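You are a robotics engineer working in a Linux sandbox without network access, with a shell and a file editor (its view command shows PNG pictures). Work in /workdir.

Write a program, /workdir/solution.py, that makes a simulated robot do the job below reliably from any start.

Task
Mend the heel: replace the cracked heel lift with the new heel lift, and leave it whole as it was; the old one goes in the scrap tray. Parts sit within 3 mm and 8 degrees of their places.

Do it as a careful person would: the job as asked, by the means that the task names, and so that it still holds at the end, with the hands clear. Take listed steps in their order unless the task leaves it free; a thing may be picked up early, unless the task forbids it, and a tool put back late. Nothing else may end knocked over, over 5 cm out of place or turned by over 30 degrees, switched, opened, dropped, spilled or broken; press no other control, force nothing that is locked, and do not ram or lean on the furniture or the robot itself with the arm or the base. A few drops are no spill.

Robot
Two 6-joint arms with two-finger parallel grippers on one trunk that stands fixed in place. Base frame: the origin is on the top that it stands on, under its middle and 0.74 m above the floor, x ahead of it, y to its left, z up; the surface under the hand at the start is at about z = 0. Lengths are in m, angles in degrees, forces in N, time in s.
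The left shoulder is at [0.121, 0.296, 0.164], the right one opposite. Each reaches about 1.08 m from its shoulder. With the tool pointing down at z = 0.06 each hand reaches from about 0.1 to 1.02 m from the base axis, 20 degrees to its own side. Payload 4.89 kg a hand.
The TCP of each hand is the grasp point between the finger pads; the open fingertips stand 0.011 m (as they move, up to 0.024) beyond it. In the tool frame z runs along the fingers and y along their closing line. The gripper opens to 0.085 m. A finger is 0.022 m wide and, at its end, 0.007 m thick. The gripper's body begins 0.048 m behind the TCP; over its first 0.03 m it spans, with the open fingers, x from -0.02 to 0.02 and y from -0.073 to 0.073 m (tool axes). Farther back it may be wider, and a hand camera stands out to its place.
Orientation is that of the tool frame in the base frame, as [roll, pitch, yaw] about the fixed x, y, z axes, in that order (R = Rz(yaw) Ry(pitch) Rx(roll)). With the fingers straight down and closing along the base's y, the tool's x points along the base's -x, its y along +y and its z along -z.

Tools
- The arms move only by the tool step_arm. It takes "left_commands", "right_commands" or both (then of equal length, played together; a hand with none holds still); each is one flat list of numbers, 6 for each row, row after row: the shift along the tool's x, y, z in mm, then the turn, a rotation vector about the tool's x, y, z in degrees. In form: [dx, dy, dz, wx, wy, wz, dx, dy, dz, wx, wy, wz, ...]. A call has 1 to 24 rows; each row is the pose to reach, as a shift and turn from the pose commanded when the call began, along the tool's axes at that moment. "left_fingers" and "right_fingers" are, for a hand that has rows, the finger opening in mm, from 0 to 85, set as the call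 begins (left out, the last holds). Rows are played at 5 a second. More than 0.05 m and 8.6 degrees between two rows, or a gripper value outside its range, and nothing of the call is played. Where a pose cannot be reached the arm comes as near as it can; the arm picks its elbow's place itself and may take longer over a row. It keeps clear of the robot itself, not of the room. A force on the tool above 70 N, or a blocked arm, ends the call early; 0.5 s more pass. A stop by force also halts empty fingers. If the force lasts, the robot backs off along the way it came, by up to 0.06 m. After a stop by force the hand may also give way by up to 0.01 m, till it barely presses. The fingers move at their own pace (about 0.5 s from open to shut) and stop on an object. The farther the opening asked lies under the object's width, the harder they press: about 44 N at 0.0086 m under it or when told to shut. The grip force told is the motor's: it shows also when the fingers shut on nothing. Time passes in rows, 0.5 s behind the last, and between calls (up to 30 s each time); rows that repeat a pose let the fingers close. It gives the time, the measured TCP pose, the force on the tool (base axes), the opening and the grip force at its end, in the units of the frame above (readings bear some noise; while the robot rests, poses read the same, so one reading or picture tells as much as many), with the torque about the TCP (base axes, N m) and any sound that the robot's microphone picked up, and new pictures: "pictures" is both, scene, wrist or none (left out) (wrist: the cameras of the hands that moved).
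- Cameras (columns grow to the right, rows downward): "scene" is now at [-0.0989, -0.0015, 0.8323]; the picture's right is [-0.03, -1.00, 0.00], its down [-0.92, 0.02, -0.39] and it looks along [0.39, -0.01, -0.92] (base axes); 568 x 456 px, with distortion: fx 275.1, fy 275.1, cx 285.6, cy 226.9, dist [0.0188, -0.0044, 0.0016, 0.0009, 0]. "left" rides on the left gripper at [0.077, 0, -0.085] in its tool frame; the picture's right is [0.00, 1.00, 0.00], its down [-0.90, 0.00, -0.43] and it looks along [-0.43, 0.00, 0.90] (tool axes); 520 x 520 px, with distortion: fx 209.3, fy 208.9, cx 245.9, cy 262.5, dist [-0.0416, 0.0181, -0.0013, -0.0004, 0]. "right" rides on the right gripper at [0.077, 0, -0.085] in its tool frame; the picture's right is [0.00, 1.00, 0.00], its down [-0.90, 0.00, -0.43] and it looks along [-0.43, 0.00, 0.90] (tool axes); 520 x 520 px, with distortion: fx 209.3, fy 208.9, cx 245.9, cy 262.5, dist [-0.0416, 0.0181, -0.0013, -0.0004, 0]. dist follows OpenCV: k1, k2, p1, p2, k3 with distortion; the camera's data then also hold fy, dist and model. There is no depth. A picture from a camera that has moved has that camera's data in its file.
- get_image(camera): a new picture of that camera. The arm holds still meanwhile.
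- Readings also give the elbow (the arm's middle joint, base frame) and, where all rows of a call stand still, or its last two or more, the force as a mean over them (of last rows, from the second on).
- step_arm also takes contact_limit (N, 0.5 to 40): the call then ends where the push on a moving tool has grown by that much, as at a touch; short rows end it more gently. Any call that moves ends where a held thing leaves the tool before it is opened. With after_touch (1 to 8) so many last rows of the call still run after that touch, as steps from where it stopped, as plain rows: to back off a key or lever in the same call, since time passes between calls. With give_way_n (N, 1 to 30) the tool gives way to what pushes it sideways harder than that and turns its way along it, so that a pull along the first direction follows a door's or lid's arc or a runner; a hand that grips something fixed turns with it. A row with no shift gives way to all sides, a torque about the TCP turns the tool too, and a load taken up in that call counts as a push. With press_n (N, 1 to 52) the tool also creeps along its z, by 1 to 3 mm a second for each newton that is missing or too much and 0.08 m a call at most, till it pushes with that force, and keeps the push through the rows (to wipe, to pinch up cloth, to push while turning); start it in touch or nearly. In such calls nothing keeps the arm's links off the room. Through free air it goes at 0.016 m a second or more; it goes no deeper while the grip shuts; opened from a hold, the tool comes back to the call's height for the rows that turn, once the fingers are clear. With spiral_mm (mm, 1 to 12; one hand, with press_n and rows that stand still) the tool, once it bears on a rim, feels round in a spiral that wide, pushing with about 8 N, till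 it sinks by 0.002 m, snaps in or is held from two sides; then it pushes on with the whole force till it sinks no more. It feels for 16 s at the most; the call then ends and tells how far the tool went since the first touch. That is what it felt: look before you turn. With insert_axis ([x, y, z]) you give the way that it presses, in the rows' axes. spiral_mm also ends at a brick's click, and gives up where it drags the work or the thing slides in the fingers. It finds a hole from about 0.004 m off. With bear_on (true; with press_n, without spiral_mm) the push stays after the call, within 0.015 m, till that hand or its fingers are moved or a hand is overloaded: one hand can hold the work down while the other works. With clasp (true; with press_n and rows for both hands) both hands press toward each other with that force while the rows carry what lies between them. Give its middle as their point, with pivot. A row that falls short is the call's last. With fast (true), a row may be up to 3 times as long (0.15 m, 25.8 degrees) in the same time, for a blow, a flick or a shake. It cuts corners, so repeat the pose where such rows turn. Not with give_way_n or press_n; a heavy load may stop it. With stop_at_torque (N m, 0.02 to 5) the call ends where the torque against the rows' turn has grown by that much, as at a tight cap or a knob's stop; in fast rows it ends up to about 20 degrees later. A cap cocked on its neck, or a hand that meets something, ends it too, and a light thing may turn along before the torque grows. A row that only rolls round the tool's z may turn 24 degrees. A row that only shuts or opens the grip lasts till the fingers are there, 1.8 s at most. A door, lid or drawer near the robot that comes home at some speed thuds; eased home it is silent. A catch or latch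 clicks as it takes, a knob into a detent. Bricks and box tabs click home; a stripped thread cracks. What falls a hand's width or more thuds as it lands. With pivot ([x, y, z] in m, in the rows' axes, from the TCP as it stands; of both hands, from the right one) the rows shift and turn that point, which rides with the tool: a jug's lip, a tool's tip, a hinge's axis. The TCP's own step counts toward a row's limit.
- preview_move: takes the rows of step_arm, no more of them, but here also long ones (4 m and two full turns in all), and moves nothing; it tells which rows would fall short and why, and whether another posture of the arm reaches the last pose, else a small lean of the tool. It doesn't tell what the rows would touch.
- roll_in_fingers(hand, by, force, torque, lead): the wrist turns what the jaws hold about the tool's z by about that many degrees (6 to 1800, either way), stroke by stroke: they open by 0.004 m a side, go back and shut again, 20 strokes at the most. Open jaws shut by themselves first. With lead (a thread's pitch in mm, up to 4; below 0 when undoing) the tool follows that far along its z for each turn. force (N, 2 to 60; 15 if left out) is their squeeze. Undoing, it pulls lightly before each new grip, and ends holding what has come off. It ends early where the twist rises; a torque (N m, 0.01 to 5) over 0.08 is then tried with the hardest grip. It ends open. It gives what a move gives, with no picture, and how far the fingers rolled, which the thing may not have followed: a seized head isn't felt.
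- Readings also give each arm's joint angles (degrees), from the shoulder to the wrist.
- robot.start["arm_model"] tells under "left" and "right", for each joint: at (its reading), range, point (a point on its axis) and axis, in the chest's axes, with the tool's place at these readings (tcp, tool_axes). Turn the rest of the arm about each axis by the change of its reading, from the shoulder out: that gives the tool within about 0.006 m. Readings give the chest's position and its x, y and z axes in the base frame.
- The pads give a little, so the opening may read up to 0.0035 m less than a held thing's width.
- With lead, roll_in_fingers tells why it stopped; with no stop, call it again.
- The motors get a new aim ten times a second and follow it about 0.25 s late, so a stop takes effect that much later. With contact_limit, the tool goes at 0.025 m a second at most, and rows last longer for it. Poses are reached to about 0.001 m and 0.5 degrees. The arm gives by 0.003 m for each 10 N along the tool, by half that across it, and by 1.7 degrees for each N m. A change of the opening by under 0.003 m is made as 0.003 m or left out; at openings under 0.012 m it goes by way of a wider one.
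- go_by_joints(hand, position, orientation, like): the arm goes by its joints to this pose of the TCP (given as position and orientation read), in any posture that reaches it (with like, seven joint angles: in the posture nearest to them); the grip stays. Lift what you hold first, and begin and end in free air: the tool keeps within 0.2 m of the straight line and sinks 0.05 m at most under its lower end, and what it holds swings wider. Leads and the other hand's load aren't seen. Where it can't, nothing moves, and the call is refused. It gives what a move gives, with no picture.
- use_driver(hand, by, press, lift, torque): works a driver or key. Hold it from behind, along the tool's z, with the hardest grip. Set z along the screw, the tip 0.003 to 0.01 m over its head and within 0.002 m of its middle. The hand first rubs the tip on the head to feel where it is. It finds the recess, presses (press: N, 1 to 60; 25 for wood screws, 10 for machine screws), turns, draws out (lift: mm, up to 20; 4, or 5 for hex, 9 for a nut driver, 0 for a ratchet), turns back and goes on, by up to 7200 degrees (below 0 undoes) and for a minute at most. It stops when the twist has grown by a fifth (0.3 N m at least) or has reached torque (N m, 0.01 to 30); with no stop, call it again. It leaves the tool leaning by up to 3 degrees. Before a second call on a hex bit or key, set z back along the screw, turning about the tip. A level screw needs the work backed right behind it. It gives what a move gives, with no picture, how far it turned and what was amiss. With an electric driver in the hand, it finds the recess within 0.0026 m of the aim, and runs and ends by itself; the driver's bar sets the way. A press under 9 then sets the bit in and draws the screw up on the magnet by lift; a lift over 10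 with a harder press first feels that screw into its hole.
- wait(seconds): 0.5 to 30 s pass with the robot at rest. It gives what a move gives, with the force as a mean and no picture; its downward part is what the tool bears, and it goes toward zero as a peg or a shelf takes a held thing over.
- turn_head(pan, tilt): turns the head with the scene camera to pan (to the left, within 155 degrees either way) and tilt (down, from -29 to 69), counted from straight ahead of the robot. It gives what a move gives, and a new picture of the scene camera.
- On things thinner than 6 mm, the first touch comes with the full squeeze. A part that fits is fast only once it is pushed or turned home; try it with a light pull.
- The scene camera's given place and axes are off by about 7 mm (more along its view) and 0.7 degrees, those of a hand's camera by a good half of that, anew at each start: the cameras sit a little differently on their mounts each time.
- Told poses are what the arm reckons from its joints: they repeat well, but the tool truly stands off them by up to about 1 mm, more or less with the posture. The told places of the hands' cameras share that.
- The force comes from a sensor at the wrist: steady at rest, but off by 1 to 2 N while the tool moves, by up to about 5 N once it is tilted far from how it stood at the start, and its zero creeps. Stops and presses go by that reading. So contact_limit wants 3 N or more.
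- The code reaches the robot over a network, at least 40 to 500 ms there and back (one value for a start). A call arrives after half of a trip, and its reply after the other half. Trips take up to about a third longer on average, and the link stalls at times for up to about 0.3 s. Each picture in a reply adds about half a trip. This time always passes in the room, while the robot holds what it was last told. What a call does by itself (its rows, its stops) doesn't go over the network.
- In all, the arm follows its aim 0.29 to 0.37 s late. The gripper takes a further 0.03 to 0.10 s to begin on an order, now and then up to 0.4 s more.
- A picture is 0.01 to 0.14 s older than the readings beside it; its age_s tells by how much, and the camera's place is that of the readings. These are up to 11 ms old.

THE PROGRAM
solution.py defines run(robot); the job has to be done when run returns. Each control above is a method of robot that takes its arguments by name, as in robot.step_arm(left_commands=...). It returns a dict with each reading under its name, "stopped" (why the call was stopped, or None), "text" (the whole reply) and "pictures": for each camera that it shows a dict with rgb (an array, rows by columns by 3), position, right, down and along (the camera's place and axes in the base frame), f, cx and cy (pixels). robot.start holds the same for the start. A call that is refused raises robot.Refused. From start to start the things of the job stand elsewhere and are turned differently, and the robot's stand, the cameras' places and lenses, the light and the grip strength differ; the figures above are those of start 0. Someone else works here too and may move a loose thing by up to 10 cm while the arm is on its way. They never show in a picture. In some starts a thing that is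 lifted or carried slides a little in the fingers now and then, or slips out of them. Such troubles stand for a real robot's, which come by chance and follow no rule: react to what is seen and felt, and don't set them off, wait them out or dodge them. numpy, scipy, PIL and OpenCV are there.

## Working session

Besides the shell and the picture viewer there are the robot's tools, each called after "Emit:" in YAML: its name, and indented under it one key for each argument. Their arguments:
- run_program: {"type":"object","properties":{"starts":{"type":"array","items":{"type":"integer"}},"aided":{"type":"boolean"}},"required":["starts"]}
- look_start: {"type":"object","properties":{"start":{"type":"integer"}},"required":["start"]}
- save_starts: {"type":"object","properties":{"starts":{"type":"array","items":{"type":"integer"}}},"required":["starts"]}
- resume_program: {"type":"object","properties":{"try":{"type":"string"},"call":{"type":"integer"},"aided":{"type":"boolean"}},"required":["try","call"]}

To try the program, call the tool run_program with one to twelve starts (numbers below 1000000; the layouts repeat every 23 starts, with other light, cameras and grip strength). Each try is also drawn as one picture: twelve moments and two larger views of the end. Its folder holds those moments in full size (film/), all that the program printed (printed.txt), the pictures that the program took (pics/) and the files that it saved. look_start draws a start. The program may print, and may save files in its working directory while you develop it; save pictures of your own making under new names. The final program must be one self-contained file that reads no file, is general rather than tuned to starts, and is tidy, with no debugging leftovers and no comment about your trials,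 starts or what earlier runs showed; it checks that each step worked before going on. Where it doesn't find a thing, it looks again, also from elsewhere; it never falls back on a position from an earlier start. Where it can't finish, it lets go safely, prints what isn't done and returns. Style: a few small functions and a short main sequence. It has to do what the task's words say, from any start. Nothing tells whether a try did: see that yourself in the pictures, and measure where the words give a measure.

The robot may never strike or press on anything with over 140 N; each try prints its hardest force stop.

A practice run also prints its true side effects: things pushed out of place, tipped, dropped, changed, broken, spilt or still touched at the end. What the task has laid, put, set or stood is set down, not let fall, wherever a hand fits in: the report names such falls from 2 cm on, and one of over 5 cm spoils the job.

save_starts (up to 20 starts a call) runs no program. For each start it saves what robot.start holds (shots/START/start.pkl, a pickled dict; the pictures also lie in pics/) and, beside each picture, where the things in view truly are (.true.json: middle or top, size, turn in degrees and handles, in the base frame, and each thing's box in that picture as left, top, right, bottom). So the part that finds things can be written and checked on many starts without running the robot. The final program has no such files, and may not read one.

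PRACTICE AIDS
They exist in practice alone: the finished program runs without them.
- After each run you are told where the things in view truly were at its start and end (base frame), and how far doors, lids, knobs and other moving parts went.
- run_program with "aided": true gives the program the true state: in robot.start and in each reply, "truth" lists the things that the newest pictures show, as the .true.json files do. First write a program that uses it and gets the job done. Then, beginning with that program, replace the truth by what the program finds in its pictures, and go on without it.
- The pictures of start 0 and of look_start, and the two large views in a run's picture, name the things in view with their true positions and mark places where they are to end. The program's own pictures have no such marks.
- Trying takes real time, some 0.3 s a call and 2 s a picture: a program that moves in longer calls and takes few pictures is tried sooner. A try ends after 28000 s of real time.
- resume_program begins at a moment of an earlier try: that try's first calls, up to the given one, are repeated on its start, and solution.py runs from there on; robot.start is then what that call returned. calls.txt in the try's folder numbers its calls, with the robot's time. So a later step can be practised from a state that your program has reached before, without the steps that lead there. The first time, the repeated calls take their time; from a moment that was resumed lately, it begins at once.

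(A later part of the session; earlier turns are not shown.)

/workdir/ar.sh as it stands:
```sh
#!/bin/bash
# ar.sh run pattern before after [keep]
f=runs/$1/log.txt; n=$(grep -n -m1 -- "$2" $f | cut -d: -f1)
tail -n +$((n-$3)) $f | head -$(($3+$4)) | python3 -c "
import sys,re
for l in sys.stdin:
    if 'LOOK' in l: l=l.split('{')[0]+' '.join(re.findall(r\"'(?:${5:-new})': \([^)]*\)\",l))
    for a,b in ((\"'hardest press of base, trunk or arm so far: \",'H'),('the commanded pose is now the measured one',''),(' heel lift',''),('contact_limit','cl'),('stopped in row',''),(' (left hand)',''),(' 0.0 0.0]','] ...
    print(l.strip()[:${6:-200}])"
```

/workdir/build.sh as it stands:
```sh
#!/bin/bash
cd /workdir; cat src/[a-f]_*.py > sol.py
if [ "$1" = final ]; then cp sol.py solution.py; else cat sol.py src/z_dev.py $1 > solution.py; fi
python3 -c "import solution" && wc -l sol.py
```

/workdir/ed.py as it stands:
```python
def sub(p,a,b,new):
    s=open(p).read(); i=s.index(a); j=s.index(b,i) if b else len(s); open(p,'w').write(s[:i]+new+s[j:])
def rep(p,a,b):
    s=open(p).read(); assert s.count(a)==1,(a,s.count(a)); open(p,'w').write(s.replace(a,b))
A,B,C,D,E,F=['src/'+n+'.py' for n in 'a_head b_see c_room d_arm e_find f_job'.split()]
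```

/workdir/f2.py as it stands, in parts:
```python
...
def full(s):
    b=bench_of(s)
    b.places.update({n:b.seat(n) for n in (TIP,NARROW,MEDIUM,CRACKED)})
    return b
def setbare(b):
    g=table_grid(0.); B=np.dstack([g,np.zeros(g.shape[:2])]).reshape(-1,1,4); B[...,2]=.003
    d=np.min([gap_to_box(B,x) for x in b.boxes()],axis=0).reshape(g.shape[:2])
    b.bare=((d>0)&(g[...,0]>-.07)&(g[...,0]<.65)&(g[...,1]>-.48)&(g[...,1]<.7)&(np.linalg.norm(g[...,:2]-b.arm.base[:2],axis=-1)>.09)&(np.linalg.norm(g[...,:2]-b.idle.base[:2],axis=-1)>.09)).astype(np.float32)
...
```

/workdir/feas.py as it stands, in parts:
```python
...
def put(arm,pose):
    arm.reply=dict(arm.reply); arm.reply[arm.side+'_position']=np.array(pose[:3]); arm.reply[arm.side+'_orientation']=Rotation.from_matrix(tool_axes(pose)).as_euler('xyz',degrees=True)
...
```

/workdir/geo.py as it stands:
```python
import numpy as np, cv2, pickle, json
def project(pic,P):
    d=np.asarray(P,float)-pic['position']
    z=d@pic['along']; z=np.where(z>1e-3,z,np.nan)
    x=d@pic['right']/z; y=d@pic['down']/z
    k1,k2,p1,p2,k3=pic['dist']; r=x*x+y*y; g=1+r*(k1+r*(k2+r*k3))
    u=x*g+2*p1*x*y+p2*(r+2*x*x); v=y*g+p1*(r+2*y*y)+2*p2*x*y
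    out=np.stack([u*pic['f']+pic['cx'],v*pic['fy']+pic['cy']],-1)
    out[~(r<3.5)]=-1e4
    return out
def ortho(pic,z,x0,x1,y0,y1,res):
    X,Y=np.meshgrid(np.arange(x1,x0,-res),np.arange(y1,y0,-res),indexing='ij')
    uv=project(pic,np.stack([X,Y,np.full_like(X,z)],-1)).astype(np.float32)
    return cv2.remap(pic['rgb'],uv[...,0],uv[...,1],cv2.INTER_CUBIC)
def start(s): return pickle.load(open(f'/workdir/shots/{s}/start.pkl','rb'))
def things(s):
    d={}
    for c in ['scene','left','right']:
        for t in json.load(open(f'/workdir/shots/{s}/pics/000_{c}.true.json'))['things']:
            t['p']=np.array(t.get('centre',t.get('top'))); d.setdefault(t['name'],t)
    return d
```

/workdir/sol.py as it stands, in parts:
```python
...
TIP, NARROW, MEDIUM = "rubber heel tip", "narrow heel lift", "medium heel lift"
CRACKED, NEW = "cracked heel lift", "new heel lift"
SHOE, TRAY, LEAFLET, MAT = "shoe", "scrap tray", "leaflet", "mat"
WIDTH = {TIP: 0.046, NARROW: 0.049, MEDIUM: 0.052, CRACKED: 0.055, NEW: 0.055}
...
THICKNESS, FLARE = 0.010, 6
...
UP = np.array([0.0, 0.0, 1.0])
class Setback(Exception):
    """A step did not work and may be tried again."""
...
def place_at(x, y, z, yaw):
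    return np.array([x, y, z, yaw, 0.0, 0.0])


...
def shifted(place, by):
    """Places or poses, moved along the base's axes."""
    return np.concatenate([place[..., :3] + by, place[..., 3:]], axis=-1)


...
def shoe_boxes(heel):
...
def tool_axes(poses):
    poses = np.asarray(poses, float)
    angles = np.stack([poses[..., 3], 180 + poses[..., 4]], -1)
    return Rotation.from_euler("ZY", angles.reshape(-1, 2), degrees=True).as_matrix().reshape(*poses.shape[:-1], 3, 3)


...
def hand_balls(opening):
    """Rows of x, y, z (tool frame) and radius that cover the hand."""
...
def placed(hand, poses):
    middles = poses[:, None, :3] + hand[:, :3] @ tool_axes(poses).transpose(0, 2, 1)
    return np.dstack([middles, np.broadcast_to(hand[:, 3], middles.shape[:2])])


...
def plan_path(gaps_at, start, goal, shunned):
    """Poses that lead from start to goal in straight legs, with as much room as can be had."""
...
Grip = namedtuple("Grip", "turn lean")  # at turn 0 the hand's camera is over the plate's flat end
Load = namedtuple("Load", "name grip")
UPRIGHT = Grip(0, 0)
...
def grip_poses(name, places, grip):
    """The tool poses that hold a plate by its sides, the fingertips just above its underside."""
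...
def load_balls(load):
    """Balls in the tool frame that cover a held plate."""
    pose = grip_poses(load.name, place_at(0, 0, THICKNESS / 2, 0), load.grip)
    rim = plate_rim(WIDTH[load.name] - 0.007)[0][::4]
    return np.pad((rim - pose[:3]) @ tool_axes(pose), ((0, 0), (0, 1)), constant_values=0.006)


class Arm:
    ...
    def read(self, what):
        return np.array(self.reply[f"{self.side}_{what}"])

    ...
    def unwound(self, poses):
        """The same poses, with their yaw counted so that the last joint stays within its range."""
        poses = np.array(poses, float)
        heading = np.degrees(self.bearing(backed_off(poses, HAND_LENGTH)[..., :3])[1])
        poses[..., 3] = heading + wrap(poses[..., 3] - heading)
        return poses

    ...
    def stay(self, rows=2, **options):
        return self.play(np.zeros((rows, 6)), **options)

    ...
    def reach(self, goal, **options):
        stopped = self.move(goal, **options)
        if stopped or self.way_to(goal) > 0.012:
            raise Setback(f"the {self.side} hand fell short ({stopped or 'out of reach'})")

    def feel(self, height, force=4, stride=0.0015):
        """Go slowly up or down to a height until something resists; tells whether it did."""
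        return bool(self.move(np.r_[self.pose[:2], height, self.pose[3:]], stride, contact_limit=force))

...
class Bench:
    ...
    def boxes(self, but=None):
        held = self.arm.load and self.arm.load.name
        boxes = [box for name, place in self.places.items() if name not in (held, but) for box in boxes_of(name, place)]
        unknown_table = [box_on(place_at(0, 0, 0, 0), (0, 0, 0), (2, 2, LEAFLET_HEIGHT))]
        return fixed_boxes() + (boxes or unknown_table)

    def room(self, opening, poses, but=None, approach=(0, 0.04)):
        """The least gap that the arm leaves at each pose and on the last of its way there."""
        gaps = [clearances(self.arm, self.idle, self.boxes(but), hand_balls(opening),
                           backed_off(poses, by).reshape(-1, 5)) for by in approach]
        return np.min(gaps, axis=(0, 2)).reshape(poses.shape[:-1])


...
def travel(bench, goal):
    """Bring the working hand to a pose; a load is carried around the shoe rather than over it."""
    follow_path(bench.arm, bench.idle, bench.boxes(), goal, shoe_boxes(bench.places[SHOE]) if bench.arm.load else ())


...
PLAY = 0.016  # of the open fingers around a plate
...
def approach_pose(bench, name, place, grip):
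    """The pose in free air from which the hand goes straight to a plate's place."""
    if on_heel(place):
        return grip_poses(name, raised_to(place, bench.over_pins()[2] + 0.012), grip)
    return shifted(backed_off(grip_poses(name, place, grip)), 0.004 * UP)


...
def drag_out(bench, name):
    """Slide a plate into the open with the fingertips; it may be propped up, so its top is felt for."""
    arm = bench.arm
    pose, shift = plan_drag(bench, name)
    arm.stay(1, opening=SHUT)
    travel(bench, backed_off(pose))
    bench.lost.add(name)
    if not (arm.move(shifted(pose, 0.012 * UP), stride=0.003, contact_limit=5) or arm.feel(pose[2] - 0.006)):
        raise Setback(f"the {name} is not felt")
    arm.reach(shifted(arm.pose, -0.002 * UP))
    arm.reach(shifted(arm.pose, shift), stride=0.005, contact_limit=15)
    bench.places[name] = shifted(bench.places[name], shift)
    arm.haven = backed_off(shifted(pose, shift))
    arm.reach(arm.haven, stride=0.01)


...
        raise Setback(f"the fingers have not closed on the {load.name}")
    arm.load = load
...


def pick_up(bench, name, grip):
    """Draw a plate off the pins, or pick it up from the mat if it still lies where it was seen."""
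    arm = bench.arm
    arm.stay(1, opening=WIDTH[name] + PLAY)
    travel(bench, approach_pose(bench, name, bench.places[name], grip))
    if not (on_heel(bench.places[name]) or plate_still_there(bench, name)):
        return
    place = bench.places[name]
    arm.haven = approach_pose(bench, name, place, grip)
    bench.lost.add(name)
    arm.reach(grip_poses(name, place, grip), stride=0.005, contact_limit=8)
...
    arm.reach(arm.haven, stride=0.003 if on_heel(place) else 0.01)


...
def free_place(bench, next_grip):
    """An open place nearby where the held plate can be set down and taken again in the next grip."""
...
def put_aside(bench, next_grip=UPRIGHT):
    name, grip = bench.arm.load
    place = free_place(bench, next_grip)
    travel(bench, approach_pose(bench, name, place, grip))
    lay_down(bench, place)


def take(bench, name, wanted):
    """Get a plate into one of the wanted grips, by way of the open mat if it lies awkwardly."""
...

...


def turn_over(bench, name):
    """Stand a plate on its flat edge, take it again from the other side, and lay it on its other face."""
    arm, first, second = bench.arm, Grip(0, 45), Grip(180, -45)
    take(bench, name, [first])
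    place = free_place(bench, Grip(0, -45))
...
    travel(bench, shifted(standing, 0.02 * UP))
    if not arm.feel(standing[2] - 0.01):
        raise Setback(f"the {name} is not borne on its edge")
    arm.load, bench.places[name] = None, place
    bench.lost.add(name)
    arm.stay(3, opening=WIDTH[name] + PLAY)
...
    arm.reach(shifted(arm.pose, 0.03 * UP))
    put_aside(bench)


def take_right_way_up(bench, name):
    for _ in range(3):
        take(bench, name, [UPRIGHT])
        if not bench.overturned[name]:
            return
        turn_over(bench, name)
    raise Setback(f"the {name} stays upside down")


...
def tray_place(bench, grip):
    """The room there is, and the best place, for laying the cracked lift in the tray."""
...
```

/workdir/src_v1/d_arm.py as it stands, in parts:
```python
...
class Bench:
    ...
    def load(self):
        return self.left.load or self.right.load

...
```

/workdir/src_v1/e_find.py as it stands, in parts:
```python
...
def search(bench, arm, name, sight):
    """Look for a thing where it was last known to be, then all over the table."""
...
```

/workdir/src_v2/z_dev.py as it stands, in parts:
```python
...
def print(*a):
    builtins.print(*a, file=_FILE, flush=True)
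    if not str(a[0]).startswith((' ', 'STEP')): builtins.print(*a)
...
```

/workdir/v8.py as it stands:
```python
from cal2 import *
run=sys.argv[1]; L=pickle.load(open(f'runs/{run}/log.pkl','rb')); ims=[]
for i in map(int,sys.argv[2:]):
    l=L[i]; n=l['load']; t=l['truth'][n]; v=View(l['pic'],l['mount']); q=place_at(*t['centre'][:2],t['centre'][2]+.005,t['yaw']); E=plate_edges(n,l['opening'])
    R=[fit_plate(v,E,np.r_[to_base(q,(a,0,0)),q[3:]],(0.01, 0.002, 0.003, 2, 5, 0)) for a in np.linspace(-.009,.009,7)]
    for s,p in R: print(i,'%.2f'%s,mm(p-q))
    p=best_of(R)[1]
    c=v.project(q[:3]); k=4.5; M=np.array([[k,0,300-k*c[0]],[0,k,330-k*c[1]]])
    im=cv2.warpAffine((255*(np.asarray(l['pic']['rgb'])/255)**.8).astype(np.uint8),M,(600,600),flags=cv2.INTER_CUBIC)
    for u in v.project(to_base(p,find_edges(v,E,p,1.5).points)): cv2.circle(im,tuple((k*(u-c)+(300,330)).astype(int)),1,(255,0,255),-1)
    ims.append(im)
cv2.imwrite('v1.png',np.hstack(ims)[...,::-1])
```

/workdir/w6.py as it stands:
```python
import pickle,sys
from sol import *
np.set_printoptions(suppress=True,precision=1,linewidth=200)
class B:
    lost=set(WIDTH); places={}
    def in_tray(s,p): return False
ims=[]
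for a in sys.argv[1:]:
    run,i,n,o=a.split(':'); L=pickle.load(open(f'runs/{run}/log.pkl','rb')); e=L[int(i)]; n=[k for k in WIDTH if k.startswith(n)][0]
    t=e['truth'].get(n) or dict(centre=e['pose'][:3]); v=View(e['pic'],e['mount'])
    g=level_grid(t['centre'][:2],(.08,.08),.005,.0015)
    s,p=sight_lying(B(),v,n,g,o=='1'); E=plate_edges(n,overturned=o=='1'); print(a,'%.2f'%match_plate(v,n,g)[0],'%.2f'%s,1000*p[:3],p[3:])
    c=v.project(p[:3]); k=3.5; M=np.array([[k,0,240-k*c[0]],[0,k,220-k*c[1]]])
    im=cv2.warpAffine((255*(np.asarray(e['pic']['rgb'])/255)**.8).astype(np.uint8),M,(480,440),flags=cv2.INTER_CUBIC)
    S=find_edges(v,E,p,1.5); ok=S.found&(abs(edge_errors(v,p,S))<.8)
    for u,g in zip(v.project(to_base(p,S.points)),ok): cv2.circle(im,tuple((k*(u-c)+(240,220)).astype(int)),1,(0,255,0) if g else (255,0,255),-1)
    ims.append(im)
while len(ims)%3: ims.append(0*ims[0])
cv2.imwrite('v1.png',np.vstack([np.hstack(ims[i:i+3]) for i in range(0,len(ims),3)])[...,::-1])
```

```bash
cd /workdir && python3 - <<'E'
from ed import *
rep(F,'arm.reach(shifted(pose, shift - 0.002 * UP), stride=0.005, contact_limit=20)','arm.reach(shifted(arm.pose, shift), stride=0.005, contact_limit=15)')
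sub(F,'def swung','def take_right_way_up','''def standing_pose(name, place, grip, tilt):
    """The tool pose that holds a plate in a grip, tipped up on its flat edge over a place."""
    lying = grip_poses(name, place, grip)
    hold = (place[:3] - THICKNESS / 2 * UP - lying[:3]) @ tool_axes(lying)
    tipped = np.r_[place[:2], WIDTH[name] / 2, lying[3], lying[4] + tilt]
    return shifted(tipped, -tool_axes(tipped) @ hold)


def turn_over(bench, name):
    """Stand a plate on its flat edge, take it again from the other side, and lay it on its other face."""
    arm, first, second = bench.arm, Grip(0, 45), Grip(180, -45)
    take(bench, name, [first])
    place = free_place(bench, Grip(0, -45))
    standing = standing_pose(name, place, first, FLARE - 90)
    travel(bench, shifted(standing, 0.02 * UP))
    if not arm.feel(standing[2] - 0.01):
        raise Setback(f"the {name} is not borne on its edge")
    arm.load, bench.places[name] = None, place
    bench.lost.add(name)
    arm.stay(3, opening=WIDTH[name] + PLAY)
    arm.reach(standing_pose(name, place + place_at(0, 0, 0, 180), second, FLARE + 90))
    close_on(bench, Load(name, second))
    arm.reach(shifted(arm.pose, 0.03 * UP))
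    put_aside(bench)


''')
sub(F,'def close_on','def pick_up','''def close_on(bench, load):
    arm, width = bench.arm, WIDTH[load.name]
    arm.stay(4, opening=width - 0.014)
    if abs(arm.opening - width) > 0.004:
        arm.stay(3, opening=width + PLAY)
        raise Setback(f"the fingers have not closed on the {load.name}")
    arm.load = load
    bench.lost.discard(load.name)


''')
rep(F,'''    close_on(arm, Load(name, grip))
    bench.lost.discard(name)
''','''    close_on(bench, Load(name, grip))
''')
E
./build.sh; cat feas.py | head -30; cat > f4.py <<'E'
from f2 import *
import sol
def pth(b,goal):
    a=b.arm; hand=np.vstack([hand_balls(.055),load_balls(a.load)]); t=time.time()
    r=plan_path(partial(clearances,a,b.idle,b.boxes(),hand),a.pose,a.unwound(goal),shoe_boxes(b.places[SHOE]))
    return ' '.join(str((1000*p[:3]).astype(int)) for p in r)+' %.1fs'%(time.time()-t)
for s in range(23):
    b=full(s); setbare(b)
    for n in (TIP,NARROW,MEDIUM):
        put(b.arm,approach_pose(b,n,b.places[n],UPRIGHT)); b.arm.load=Load(n,UPRIGHT); b.places[n]=free_place(b,UPRIGHT); b.arm.load=None
    b.arm.load=Load(CRACKED,UPRIGHT); print(s,'heel',b.places[SHOE][:2],pth(b,approach_pose(b,CRACKED,tray_place(b,UPRIGHT)[1],UPRIGHT)))
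    n=MEDIUM; put(b.arm,approach_pose(b,n,b.places[n],UPRIGHT)); b.arm.load=Load(n,UPRIGHT); t=time.time()
    try:
        p=free_place(b,Grip(0,45)); put(b.arm,approach_pose(b,n,p,Grip(0,45))); b.arm.load=Load(n,Grip(0,45))
        q=free_place(b,Grip(0,-45))
        P=np.linspace(standing_pose(n,q,Grip(0,45),-84),standing_pose(n,q+place_at(0,0,0,180),Grip(180,-45),96)-(0,0,0,360,0),10)
        print('     ',(1000*p[:2]).round(),p[3].round(),(1000*q[:2]).round(),q[3].round(),(1000*b.room(.068,P,but=n,approach=(0,))).round(),'%.1fs'%(time.time()-t))
    except Setback as e: print('     ',e)
E
python3 f4.py | cut -c1-170
```

```text
1234 sol.py
import pickle, numpy as np, sys
from sol import *
import sol
from geo import start, things
np.set_printoptions(suppress=True,precision=3,linewidth=200)
def put(arm,pose):
    arm.reply=dict(arm.reply); arm.reply[arm.side+'_position']=np.array(pose[:3]); arm.reply[arm.side+'_orientation']=Rotation.from_matrix(tool_axes(pose)).as_euler('xyz',degrees=True)
def bench_of(s):
    class R: pass
    R.start=start(s); b=Bench(R); T=things(s)
    t=T[TIP]; b.places[SHOE]=place_at(*t['centre'][:2],.175,t['yaw'])
    for n,z in ((TRAY,.025),(NEW,.01),(LEAFLET,0)):
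        if n in T: b.places[n]=place_at(*T[n]['centre'][:2],z,T[n]['yaw'])
    if TRAY not in T: b.places[TRAY]=place_at(*T['heel scrap']['top'][:2],.025,T['heel scrap']['yaw'])
    if LEAFLET in T: b.places[LEAFLET][:3]=to_base(b.places[LEAFLET],(0,-.028,0))
    put(b.idle,[0.105, -0.125, 0.70, 40, 0])
    return b
def free(b,name):
    p=b.places[name]
    if name==TRAY: pts=to_base(on_mat(p),level_grid((0,0),TRAY_HALF,.01,.01).reshape(-1,3)); r=0
    else:
        pts=p[None,:3]; r=.028
        if box_outline(TRAY_HALF,*((p[:3]-b.places[TRAY][:3])@axes_of(b.places[TRAY]))[:2])<0: return False
    B=np.c_[pts,np.full(len(pts),r)]
    return min(gap_to_box(B,x) for x in b.boxes(name))>0 and np.min(np.linalg.norm(pts[:,:2]-b.idle.base[:2],axis=1))>.1+r
def moved(b,name,rng):
    p=b.places[name].copy()
    for _ in range(50):
        a=rng.uniform(0,7); b.places[name]=shifted(p,rng.uniform(.05,.1)*np.array([np.cos(a),np.sin(a),0]))
        if free(b,name): return
0 heel [0.23 0.21] [100 199 240] [ 190 -100  240] [ 344 -109   70] 0.1s
      there is no room to set the medium heel lift down
1 heel [0.18 0.21] [280 199 240] [370  49 240] [ 241 -148   70] 0.2s
      there is no room to set the medium heel lift down
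2 heel [0.23 0.21] [100  49 240] [ 225 -214   70] 0.1s
      there is no room to set the medium heel lift down
3 heel [0.23 0.11] [230 107 240] [459  49 240] [342 -72  70] 0.1s
      there is no room to set the medium heel lift down
4 heel [0.23 0.21] [100  49 240] [ 203 -189   70] 0.1s
      there is no room to set the medium heel lift down
5 heel [0.28 0.21] [100 199 240] [ 190 -100  240] [ 317 -153   70] 0.1s
      there is no room to set the medium heel lift down
6 heel [0.18 0.21] [370 199 240] [ 237 -199   70] 0.1s
      there is no room to set the medium heel lift down
7 heel [0.23 0.16] [ 459 -100  340] [ 274 -114   70] 0.2s
      there is no room to set the medium heel lift down
8 heel [0.28 0.16] [ 459 -100  240] [345 -96  70] 2.5s
      there is no room to set the medium heel lift down
9 heel [0.28 0.16] [370 199 240] [ 370 -100  240] [ 292 -162   70] 0.1s
      there is no room to set the medium heel lift down
10 heel [0.23 0.16] [370  49 240] [ 322 -216   70] 0.1s
      there is no room to set the medium heel lift down
11 heel [0.23 0.01] [ 370 -100  240] [ 280 -250  240] [ 258 -262   70] 4.2s
      there is no room to set the medium heel lift down
12 heel [0.28 0.16] [190  49 240] [ 116 -257   70] 0.1s
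      there is no room to set the medium heel lift down
13 heel [0.28 0.16] [190 199 240] [100  49 440] [157  34  70] 0.2s
      there is no room to set the medium heel lift down
14 heel [0.23 0.21] [370 199 240] [ 370 -100  240] [247 -78  70] 0.2s
      there is no room to set the medium heel lift down
15 heel [0.28 0.16] [370 199 240] [ 370 -250  240] [ 315 -125   70] 0.2s
      there is no room to set the medium heel lift down
16 heel [0.23 0.21] [370 199 240] [ 319 -167   90] [ 319 -167   70] 0.1s
      there is no room to set the medium heel lift down
17 heel [0.28 0.21] [370 199 240] [ 455 -154   70] 0.1s
      there is no room to set the medium heel lift down
18 heel [0.23 0.21] [370 199 240] [370  49 240] [ 342 -134   70] 0.1s
      there is no room to set the medium heel lift down
19 heel [0.23 0.21] [370 199 240] [370  49 240] [ 330 -130   70] 0.1s
      there is no room to set the medium heel lift down
20 heel [0.28 0.11] [370  49 240] [ 370 -250  240] [ 346 -176   70] 0.1s
      there is no room to set the medium heel lift down
21 heel [0.28 0.16] [459  49 340] [ 459 -100  240] [ 479 -104   70] 0.2s
      there is no room to set the medium heel lift down
22 heel [0.33 0.11] [190  49 240] [ 190 -100  240] [ 370 -250  240] [ 403 -187   70] 0.2s
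      there is no room to set the medium heel lift down
```

```bash
cd /workdir && python3 - <<'E'
from sol import *
for lean in (-50,-45,-40,-36,-30,30,40,45,50,54,58):
    p=grip_poses(TIP,place_at(0,0,.01,0),Grip(0,lean)); B=placed(hand_balls(.062),p[None])[0]; B=B[B[:,3]>.015]
    print(lean,(1000*(B[:,2]-B[:,3])).round())
E
```

```text
-50 [ 27.  27.  29.  29.  48.  48.  36.  52.  68.  84. 100.  -2.  37.  87.]
-45 [ 30.  30.  33.  33.  54.  54.  42.  59.  77.  95. 112.  10.  48.  92.]
-40 [ 33.  33.  36.  36.  58.  58.  47.  66.  85. 104. 124.  22.  59.  96.]
-36 [ 35.  35.  38.  38.  62.  62.  51.  71.  91. 111. 132.  31.  67.  99.]
-30 [ 37.  37.  40.  40.  66.  66.  56.  77.  99. 121. 142.  44.  78. 101.]
30 [ 37.  37.  40.  40.  66.  66.  56.  77.  99. 121. 142. 127. 133.  64.]
40 [ 33.  33.  36.  36.  58.  58.  47.  66.  85. 104. 124. 128. 129.  49.]
45 [ 30.  30.  33.  33.  54.  54.  42.  59.  77.  95. 112. 127. 126.  40.]
50 [ 27.  27.  29.  29.  48.  48.  36.  52.  68.  84. 100. 125. 121.  30.]
54 [ 25.  25.  26.  26.  44.  44.  31.  45.  60.  75.  89. 123. 117.  23.]
58 [ 22.  22.  23.  23.  39.  39.  25.  38.  52.  65.  78. 120. 112.  14.]
```

```bash
cd /workdir && python3 - <<'E'
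from ed import *
rep(F,'Grip(0, 45), Grip(180, -45)','Grip(0, 50), Grip(180, -40)')
rep(F,'free_place(bench, Grip(0, -45))','free_place(bench, Grip(first.turn, second.lean))')
E
./build.sh; sed -i 's/Grip(0,45)/Grip(0,50)/g; s/-45)/-40)/g' f4.py; python3 f4.py | grep -v heel.\\[ | cut -c1-170
cat > x2.py <<'E'

_scrap = scrap
_todo = [TIP, MEDIUM, NEW]
def scrap(bench):
    _scrap(bench)
    while _todo:
        n = _todo.pop(); print('   DEV turn', n)
        turn_over(bench, n); bench.lost.add(n)
E
./build.sh x2.py
```

```text
1234 sol.py
      [ 200. -200.] -210.0 [350. 625.] -270.0 [43. 47. 48. 48. 48. 45. 42. 38. 30. 12.] 0.7s
      [325. 425.] -90.0 [350. 475.] -90.0 [32. 36. 41. 47. 48. 45. 42. 38. 33. 22.] 0.7s
      [300. 550.] -90.0 [350. 600.] -90.0 [31. 42. 48. 48. 48. 45. 42. 38. 33. 22.] 0.8s
      [325. 350.] -150.0 [350. 400.] -90.0 [43. 47. 48. 48. 48. 45. 42. 38. 33. 22.] 0.9s
      [ 350. -100.] -210.0 [ 450. -100.] -270.0 [26. 40. 48. 48. 48. 45. 42. 38. 33. 22.] 0.9s
      [325. 500.] -90.0 [350. 575.] -90.0 [42. 47. 48. 48. 48. 45. 42. 38. 33. 22.] 0.8s
      [325. 450.] -90.0 [350. 575.] -90.0 [29. 35. 41. 48. 48. 45. 42. 38. 33. 22.] 0.7s
      [325. 375.] -90.0 [325. 450.] -90.0 [43. 39. 28. 45. 48. 45. 42. 38. 33. 22.] 0.8s
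      [425. 150.] -90.0 [425. 150.] -90.0 [24. 27. 30. 32. 35. 35. 36. 37. 33. 20.] 0.9s
      [325. 475.] -90.0 [350. 575.] -90.0 [28. 39. 48. 48. 48. 45. 42. 38. 33. 22.] 0.8s
      [325. 375.] -90.0 [325. 450.] -90.0 [43. 39. 29. 46. 48. 45. 42. 38. 33. 22.] 0.8s
      [300. 300.] -150.0 [425. 300.] -150.0 [40. 42. 45. 48. 48. 45. 42. 38. 33. 22.] 0.8s
      [325. 450.] -90.0 [350. 525.] -90.0 [42. 47. 48. 48. 48. 45. 42. 38. 33. 22.] 0.9s
      [325. 425.] -90.0 [350. 475.] -90.0 [41. 47. 48. 48. 48. 45. 42. 38. 33. 22.] 0.8s
      [ 100. -200.] -210.0 [400. 525.] -270.0 [43. 47. 48. 48. 48. 45. 42. 38. 24.  9.] 0.7s
      [325. 375.] -90.0 [325. 425.] -90.0 [40. 47. 48. 48. 48. 45. 42. 38. 33. 22.] 0.8s
      [375. 200.] -90.0 [400. 400.] -90.0 [38. 47. 48. 48. 48. 45. 42. 38. 33. 22.] 0.8s
      [ 125. -175.] -210.0 [350. 600.] -270.0 [43. 47. 48. 48. 48. 45. 42. 31. 21.  5.] 0.7s
      [350. 425.] -150.0 [400. 425.] -90.0 [41. 47. 48. 48. 48. 45. 42. 38. 33. 22.] 0.9s
      [300. 550.] -90.0 [275. 625.] -30.0 [43. 47. 48. 48. 48. 45. 42. 38. 33. 22.] 0.7s
      [325. 400.] -150.0 [400. 450.] -90.0 [39. 47. 48. 48. 48. 45. 42. 38. 33. 22.] 0.7s
      [325. 450.] -90.0 [350. 525.] -90.0 [42. 47. 48. 48. 48. 45. 42. 38. 33. 22.] 0.7s
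      [300. 300.] -150.0 [375. 350.] -90.0 [35. 38. 42. 45. 47. 45. 42. 38. 33. 22.] 0.8s
1234 sol.py
```

Emit:
run_program:
  starts: [35,46,57]
  aided: true

```text
start 35: the program ran to its end; ended at 694 s after 343 calls; force stops 0; side effects: none; picture: runs/018_start35/film.png
truly, at the start (base frame, m): new heel lift middle [0.121, -0.027, 0.005], turned -120.0 degrees; medium heel lift middle [0.28, 0.16, 0.15], turned -90.0 degrees; narrow heel lift middle [0.28, 0.16, 0.16], turned -90.0 degrees; rubber heel tip middle [0.28, 0.16, 0.17], turned -90.0 degrees; cracked heel lift middle [0.28, 0.16, 0.14], turned -90.0 degrees; leaflet middle [0.539, 0.156, 0.133], turned -97.0 degrees; rolled belt middle [0.68, 0.62, 0.017], turned 53.0 degrees
truly, at the end (base frame, m): new heel lift middle [0.28, 0.16, 0.14], turned -90.0 degrees; medium heel lift middle [0.28, 0.16, 0.15], turned -90.0 degrees; narrow heel lift middle [0.28, 0.16, 0.16], turned -90.0 degrees; rubber heel tip middle [0.28, 0.16, 0.17], turned -90.0 degrees; cracked heel lift middle [0.119, -0.261, 0.009], turned 125.0 degrees; heel scrap top [0.118, -0.26, 0.004], turned -10.0 degrees; leaflet middle [0.539, 0.156, 0.133], turned -97.0 degrees
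The heel is mended.

start 46: the program ran to its end; ended at 714 s after 372 calls; force stops 0; side effects: none; picture: runs/018_start46/film.png
truly, at the start (base frame, m): new heel lift middle [0.112, -0.116, 0.005], turned -7.0 degrees; medium heel lift middle [0.23, 0.21, 0.15], turned -90.0 degrees; narrow heel lift middle [0.23, 0.21, 0.16], turned -90.0 degrees; rubber heel tip middle [0.23, 0.21, 0.17], turned -90.0 degrees; cracked heel lift middle [0.23, 0.21, 0.14], turned -90.0 degrees; heel scrap top [0.357, -0.089, 0.004], turned 87.0 degrees; leaflet middle [0.446, 0.301, 0.133], turned -111.0 degrees; scrap tray middle [0.357, -0.089, 0.013], turned 87.0 degrees
truly, at the end (base frame, m): new heel lift middle [0.23, 0.209, 0.14], turned -90.0 degrees; medium heel lift middle [0.23, 0.21, 0.15], turned -90.0 degrees; narrow heel lift middle [0.23, 0.209, 0.16], turned -91.0 degrees; rubber heel tip middle [0.23, 0.21, 0.17], turned -90.0 degrees; cracked heel lift middle [0.358, -0.089, 0.009], turned -140.0 degrees; heel scrap top [0.357, -0.089, 0.004], turned 87.0 degrees; leaflet middle [0.447, 0.301, 0.133], turned -111.0 degrees; scrap tray middle [0.357, -0.089, 0.013], turned 87.0 degrees
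lay the cracked heel lift in the scrap tray: the cracked heel lift has left the fingers
The heel is mended.

start 57: the program ran to its end; ended at 891 s after 397 calls; force stops 0; side effects: none; picture: runs/018_start57/film.png
truly, at the start (base frame, m): new heel lift middle [0.335, -0.097, 0.005], turned -15.0 degrees; medium heel lift middle [0.23, 0.01, 0.15], turned -90.0 degrees; narrow heel lift middle [0.23, 0.01, 0.16], turned -90.0 degrees; rubber heel tip middle [0.23, 0.01, 0.17], turned -90.0 degrees; cracked heel lift middle [0.23, 0.01, 0.14], turned -90.0 degrees; heel scrap top [0.258, -0.25, 0.004], turned -168.0 degrees; polish tin lid middle [0.63, -0.48, 0.019], turned -90.0 degrees; polish tin middle [0.63, -0.48, 0.011], turned -90.0 degrees; leaflet middle [0.506, -0.043, 0.133], turned -88.0 degrees
truly, at the end (base frame, m): new heel lift middle [0.23, 0.01, 0.14], turned -90.0 degrees; medium heel lift middle [0.23, 0.01, 0.15], turned -90.0 degrees; narrow heel lift middle [0.23, 0.01, 0.16], turned -90.0 degrees; rubber heel tip middle [0.325, 0.099, 0.005], turned -90.0 degrees; cracked heel lift middle [0.259, -0.248, 0.009], turned -80.0 degrees; heel scrap top [0.258, -0.25, 0.004], turned -168.0 degrees; leaflet middle [0.506, -0.043, 0.133], turned -88.0 degrees
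lay the cracked heel lift in the scrap tray: the rubber heel tip has left the fingers
fit the medium heel lift: the medium heel lift has left the fingers
fasten the rubber heel tip: the rubber heel tip does not sit well in the fingers
fasten the rubber heel tip: the rubber heel tip does not sit well in the fingers
fasten the rubber heel tip: the rubber heel tip does not sit well in the fingers
fasten the rubber heel tip: the rubber heel tip does not sit well in the fingers
fasten the rubber heel tip: the rubber heel tip does not sit well in the fingers
fasten the rubber heel tip: the rubber heel tip does not sit well in the fingers
fasten the rubber heel tip: the rubber heel tip does not sit well in the fingers
Not done: fasten the rubber heel tip
```

```bash
cd /workdir; ./ar.sh 018_start35 "DEV turn medium" 0 60 med 150 | tail -24; python3 - <<'E'
import re
for run in ('018_start35','018_start46','018_start57'):
    L=open(f'runs/{run}/log.txt').read().split('\n'); out=[]
    for i,l in enumerate(L):
        if 'plate_still_there' in l and 'cracked' not in l:
            n=l.split()[1][:3]; m=re.search(r"'%s': \(([^)]*)\)"%n,L[i-3]); s=[float(re.search(r'-> \(([-\d.e]+)',L[k]).group(1)) for k in (i-2,i-1)]
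            out.append('%s t%s %+.2f'%(n,m.group(1).split(', ')[-1] if m else '?',s[0]-s[1]))
    print(run,' | '.join(out))
    print([l for l in L if 'LOOK' in l][-1][:200])
E
./ar.sh 018_start57 "does not sit well" 22 3 rub 170; for r in runs/018*; do grep -o "hardest press[^']*" $r/log.txt | tail -1; done
```

```text
#149 l t=299.5 [123.8 145.5 67.0 90.2 -0.4] F [-0.3, 0.0, -0.4] o 0.0436  [IN [-5. -0. 19.] y-0 t1]
free_place G(0,50) -> [425.0 450.0 10.0 -89.8]
#150 l t=302.8 [280.6 350.6 240.6 90.1 -0.0] F [0.2, -0.2, -0.6] o 0.0436  [IN [-5. -0. 20.] y-0 t0]
#151 l t=304.9 [425.0 447.2 67.2 90.1 0.0] F [-0.4, -0.5, 0.1] o 0.0436  [IN [-6. -0. 19.] y-0 t0]
#152 l t=307.0 [425.4 447.1 34.4 90.2 -0.0] F [-0.2, 0.1, -0.4] o 0.0436 {cl: 5} [IN [-6. -1. 19.] y-0 t0]
#153 l t=309.5 [425.5 447.1 24.3 90.1 0.0] F [0.1, -0.4, -0.7] o 0.0436 {cl: 4} [IN [-6. -1. 19.] y-0 t0,  9: TOUCH]
#154 l t=311.1 [425.6 447.2 24.3 90.1 0.0] F [0.1, 0.1, -0.1] o 0.0536
#155 l t=312.6 [424.1 446.7 67.8 90.7 0.0] F [0.0, -0.2, -0.7] o 0.0536
choose_grip rubber heel tip (G(0,50)) -> G(0,50)
#156 l t=313.8 [424.2 446.7 67.7 90.6 0.0] F [0.0, -0.4, -0.6] o 0.0624
#157 l t=316.1 [425.3 487.1 54.6 90.2 49.8] F [-0.4, -1.6, -3.2] o 0.0624
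#158 LOOK 21 med: (350, 550, 5, 90.0, 180)
sight_lying rubber heel tip False -> (0.8631, [426.1 451.9 10.0 -90.1])
sight_lying rubber heel tip True -> (0.9099, [425.3 453.2 10.0 -89.7])
plate_still_there rubber heel tip -> True
#159 l t=319.2 [425.6 459.3 23.7 90.1 50.2] F [-0.2, -1.5, -3.2] o 0.0624 {cl: 8}
#160 l t=321.0 [425.6 459.6 24.0 90.1 50.2] F [-0.5, -1.5, -2.7] o 0.0436
#161 l t=322.7 [425.1 490.8 54.5 90.2 50.0] F [-0.5, -1.4, -3.3] o 0.0436  [IN [-11.  -0.  18.] y-0 t1]
free_place G(0,-40) -> [400.0 450.0 10.0 -89.8]
#162 l t=326.8 [400.1 430.5 51.8 90.3 -34.3] F [-0.3, 2.0, 1.3] o 0.0436  [IN [-10.   0.  18.] y2 t85]
#163 l t=330.7 [400.1 430.6 31.8 90.2 -34.2] F [0.1, 1.7, 2.0] o 0.0436 {cl: 4} [IN [-10.   0.  18.] y1 t84,  16: TOUCH]
#164 l t=332.2 [400.1 430.6 31.8 90.2 -34.2] F [-0.2, 1.7, 1.9] o 0.0628
#165 l t=335.6 [400.1 470.7 25.1 90.6 56.3] F [0.3, -1.7, -3.2] o 0.0628
#166 l t=337.4 [400.1 471.1 25.0 90.6 56.5] F [0.0, -1.6, 1.3] o 0.0436
018_start35 new t0 +0.19 | new t0 +0.27 | med t0 +0.22 | rub t0 -0.03 | rub t0 -0.05 | new t180 -0.34 | new t180 -0.19 | new t0 +0.19 | med t180 -0.33 | med t180 -0.27 | med t0 +0.15 | nar t0 +0.18 | rub t180 -0.19 | rub t180 -0.13 | rub t0 +0.06
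   #326 LOOK 42 {'new': (280, 160, 140, -90.0, 0), 'med': (280, 160, 150, -90.0, 0), 'nar': (280, 160, 160, -90.0, 0), 'rub': (280, 159, 189, -90.0, 0), 'cra': (119, -261, 9, 125.0, 0)}
018_start46 new t0 +0.34 | new t0 +0.30 | med t? +0.25 | med t? +0.32 | rub t? +0.14 | rub t? +0.02 | new t? -0.17 | new t? -0.18 | new t0 +0.36 | med t180 -0.26 | med t180 -0.20 | med t0 +0.31 | nar t0 +0.32 | rub t180 -0.27 | rub t180 -0.08 | rub t0 +0.13
   #355 LOOK 47 {'new': (230, 209, 140, -90.0, 0), 'med': (230, 210, 150, -90.0, 0), 'nar': (230, 209, 160, -91.0, 0), 'rub': (230, 209, 190, -90.0, 0), 'cra': (358, -89, 9, -140.0, 180), 'scr': (357,
018_start57 new t0 +0.37 | new t0 +0.22 | med t0 +0.29 | med t0 +0.18 | rub t0 +0.02 | new t180 -0.28 | new t? -0.20 | new t0 +0.31 | med t180 -0.21 | med t? -0.19 | med t0 +0.30 | nar t0 +0.31 | rub t0 +0.08 | rub t0 +0.13 | rub t0 +0.12 | rub t0 +0.09 | rub t0 +0.09 | rub t0 +0.13 | rub t0 +0.09
   #389 LOOK 56 {'new': (230, 10, 140, -90.0, 0), 'med': (230, 10, 150, -90.0, 0), 'nar': (230, 10, 160, -90.0, 0), 'rub': (231, 9, 200, -90.0, 0), 'cra': (259, -248, 9, -80.0, 0), 'scr': (258, -250, 
sight_lying rubber heel tip -> (0.9681, [312.1 191.3 10.0 -144.3])
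choose_grip rubber heel tip (G(0,0)) -> G(0,0)
#291 l t=677.7 [258.5 85.4 240.0 90.0 -0.1] F [-1.0, -0.2, 0.4] o 0.0624
#292 l t=680.4 [310.1 189.5 66.7 35.8 0.4] F [-0.8, -0.1, 0.5] o 0.0624
#293 LOOK 43 rub: (312, 190, 5, -143.0, 0)
sight_lying rubber heel tip False -> (0.8835, [311.0 190.5 10.0 -143.9])
sight_lying rubber heel tip True -> (0.8031, [309.5 189.6 10.0 -143.1])
plate_still_there rubber heel tip -> True
#294 l t=684.5 [308.2 188.8 24.1 35.9 -0.1] F [-0.8, 0.0, 0.9] o 0.0624 {cl: 8}
#295 l t=686.6 [308.2 188.8 24.3 35.9 -0.1] F [-0.4, 0.0, 1.1] o 0.0435
#296 l t=688.7 [308.6 188.6 67.4 35.9 0.0] F [-0.5, 0.4, 0.0] o 0.0435  [IN [-4. -0. 19.] y0 t0]
#297 l t=691.2 [369.9 50.4 241.4 63.0 -0.1] F [-0.9, 0.2, 0.1] o 0.0435  [IN [-4. -0. 19.] y0 t1]
#298 l t=693.5 [229.6 7.6 218.9 90.1 0.1] F [-0.6, 0.1, 0.2] o 0.0435  [IN [-4.  1. 19.] y-0 t0]
#299 LOOK 44 rub: (229, 12, 199, -90.0, 0)
sight_load [229.6 10.6 205.1 -90.1] -> None
free_place G(0,0) -> [325.0 100.0 10.0 -89.9]
#300 l t=696.7 [325.0 97.0 240.6 90.1 0.1] F [-1.1, -0.2, 0.1] o 0.0435  [IN [-4.  0. 20.] y-0 t0]
#301 l t=698.8 [324.5 97.3 67.1 90.1 -0.1] F [-0.8, 0.1, 1.0] o 0.0435  [IN [-4.  0. 19.] y-0 t0]
#302 l t=701.3 [325.0 97.0 33.6 90.1 -0.2] F [-0.6, 0.5, 0.6] o 0.0435 {cl: 5} [IN [-4. -0. 19.] y-0 t0]
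#303 l t=704.1 [325.2 96.6 24.1 90.1 -0.1] F [-0.5, 0.1, 1.1] o 0.0435 {cl: 4} [IN [-4.  0. 19.] y-0 t0,  9: TOUCH]
#304 l t=706.0 [325.2 96.6 24.0 90.1 -0.1] F [-0.7, 0.1, 0.7] o 0.0536
#305 l t=707.9 [324.6 97.1 68.5 90.1 0.0] F [-0.7, 0.1, 0.3] o 0.0536
fasten the rubber heel tip: the rubber heel tip does not sit well in the fingers
choose_grip rubber heel tip (G(0,0)) -> G(0,0)
#306 l t=709.4 [324.8 97.0 68.3 90.1 -0.1] F [-0.6, -0.2, 0.0] o 0.0624
```

```bash
cd /workdir && python3 v8.py 018_start57 44 46 | head -14; cp v1.png m0.png; grep -B1 "sight_lying rubber heel tip False" runs/018_start35/log.txt | grep -o "LOOK [0-9]*" | tr '\n' ' '; set -- $(grep -B1 "sight_lying rubber heel tip False" runs/018_start35/log.txt | grep -o "LOOK [0-9]*" | cut -d' ' -f2); python3 w6.py 018_start35:$1:rub:0 018_start35:$2:rub:0 018_start35:$3:rub:1 018_start35:$4:rub:1 018_start35:$5:rub:0 018_start35:$1:rub:1
```

```text
44 0.45 [-0.4  3.9 -1.4 -0.4 -3.0  0.0]
44 0.68 [-0.3  1.4 -0.9  0.1  2.2  0.0]
44 0.63 [-0.6  0.7  0.3 -0.2  0.5  0.0]
44 0.64 [-0.5  0.8  0.2 -0.2  0.7  0.0]
44 0.67 [-0.2 -6.7  4.4  0.2  8.3  0.0]
44 0.55 [-0.4 -6.8  4.3  0.4  7.9  0.0]
44 0.23 [-0.7 -8.1  0.8  1.5  0.4  0.0]
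46 0.09 [-0.5 16.7  0.7 -0.2  0.0  0.0]
46 0.49 [-0.3  3.4 -2.4  0.5 -2.1  0.0]
46 0.48 [-0.3  3.1 -2.4  0.5 -1.7  0.0]
46 0.63 [-0.4  0.1 -0.4  0.1  0.8  0.0]
46 0.49 [-0.2 -5.4  3.1 -0.1  5.1  0.0]
46 0.62 [-0.2 -7.0  3.5  0.1  8.7  0.0]
46 0.44 [ -0.1 -11.2   0.7  -0.4  -3.6   0.0]
LOOK 20 LOOK 21 LOOK 38 LOOK 39 LOOK 40 018_start35:20:rub:0 0.98 0.90 [124.2 150.   10. ] [-89.7   0.    0. ]
018_start35:21:rub:0 0.99 0.86 [426.1 451.9  10. ] [-90.1   0.    0. ]
018_start35:38:rub:1 0.98 0.94 [473.9 601.5  10. ] [90.5  0.   0. ]
018_start35:39:rub:1 0.99 0.91 [448.8 600.1  10. ] [90.4  0.   0. ]
018_start35:40:rub:0 0.99 0.92 [449.4 547.4  10. ] [-90.6   0.    0. ]
018_start35:20:rub:1 0.98 0.86 [124.3 148.7  10. ] [-89.   0.   0.]
```

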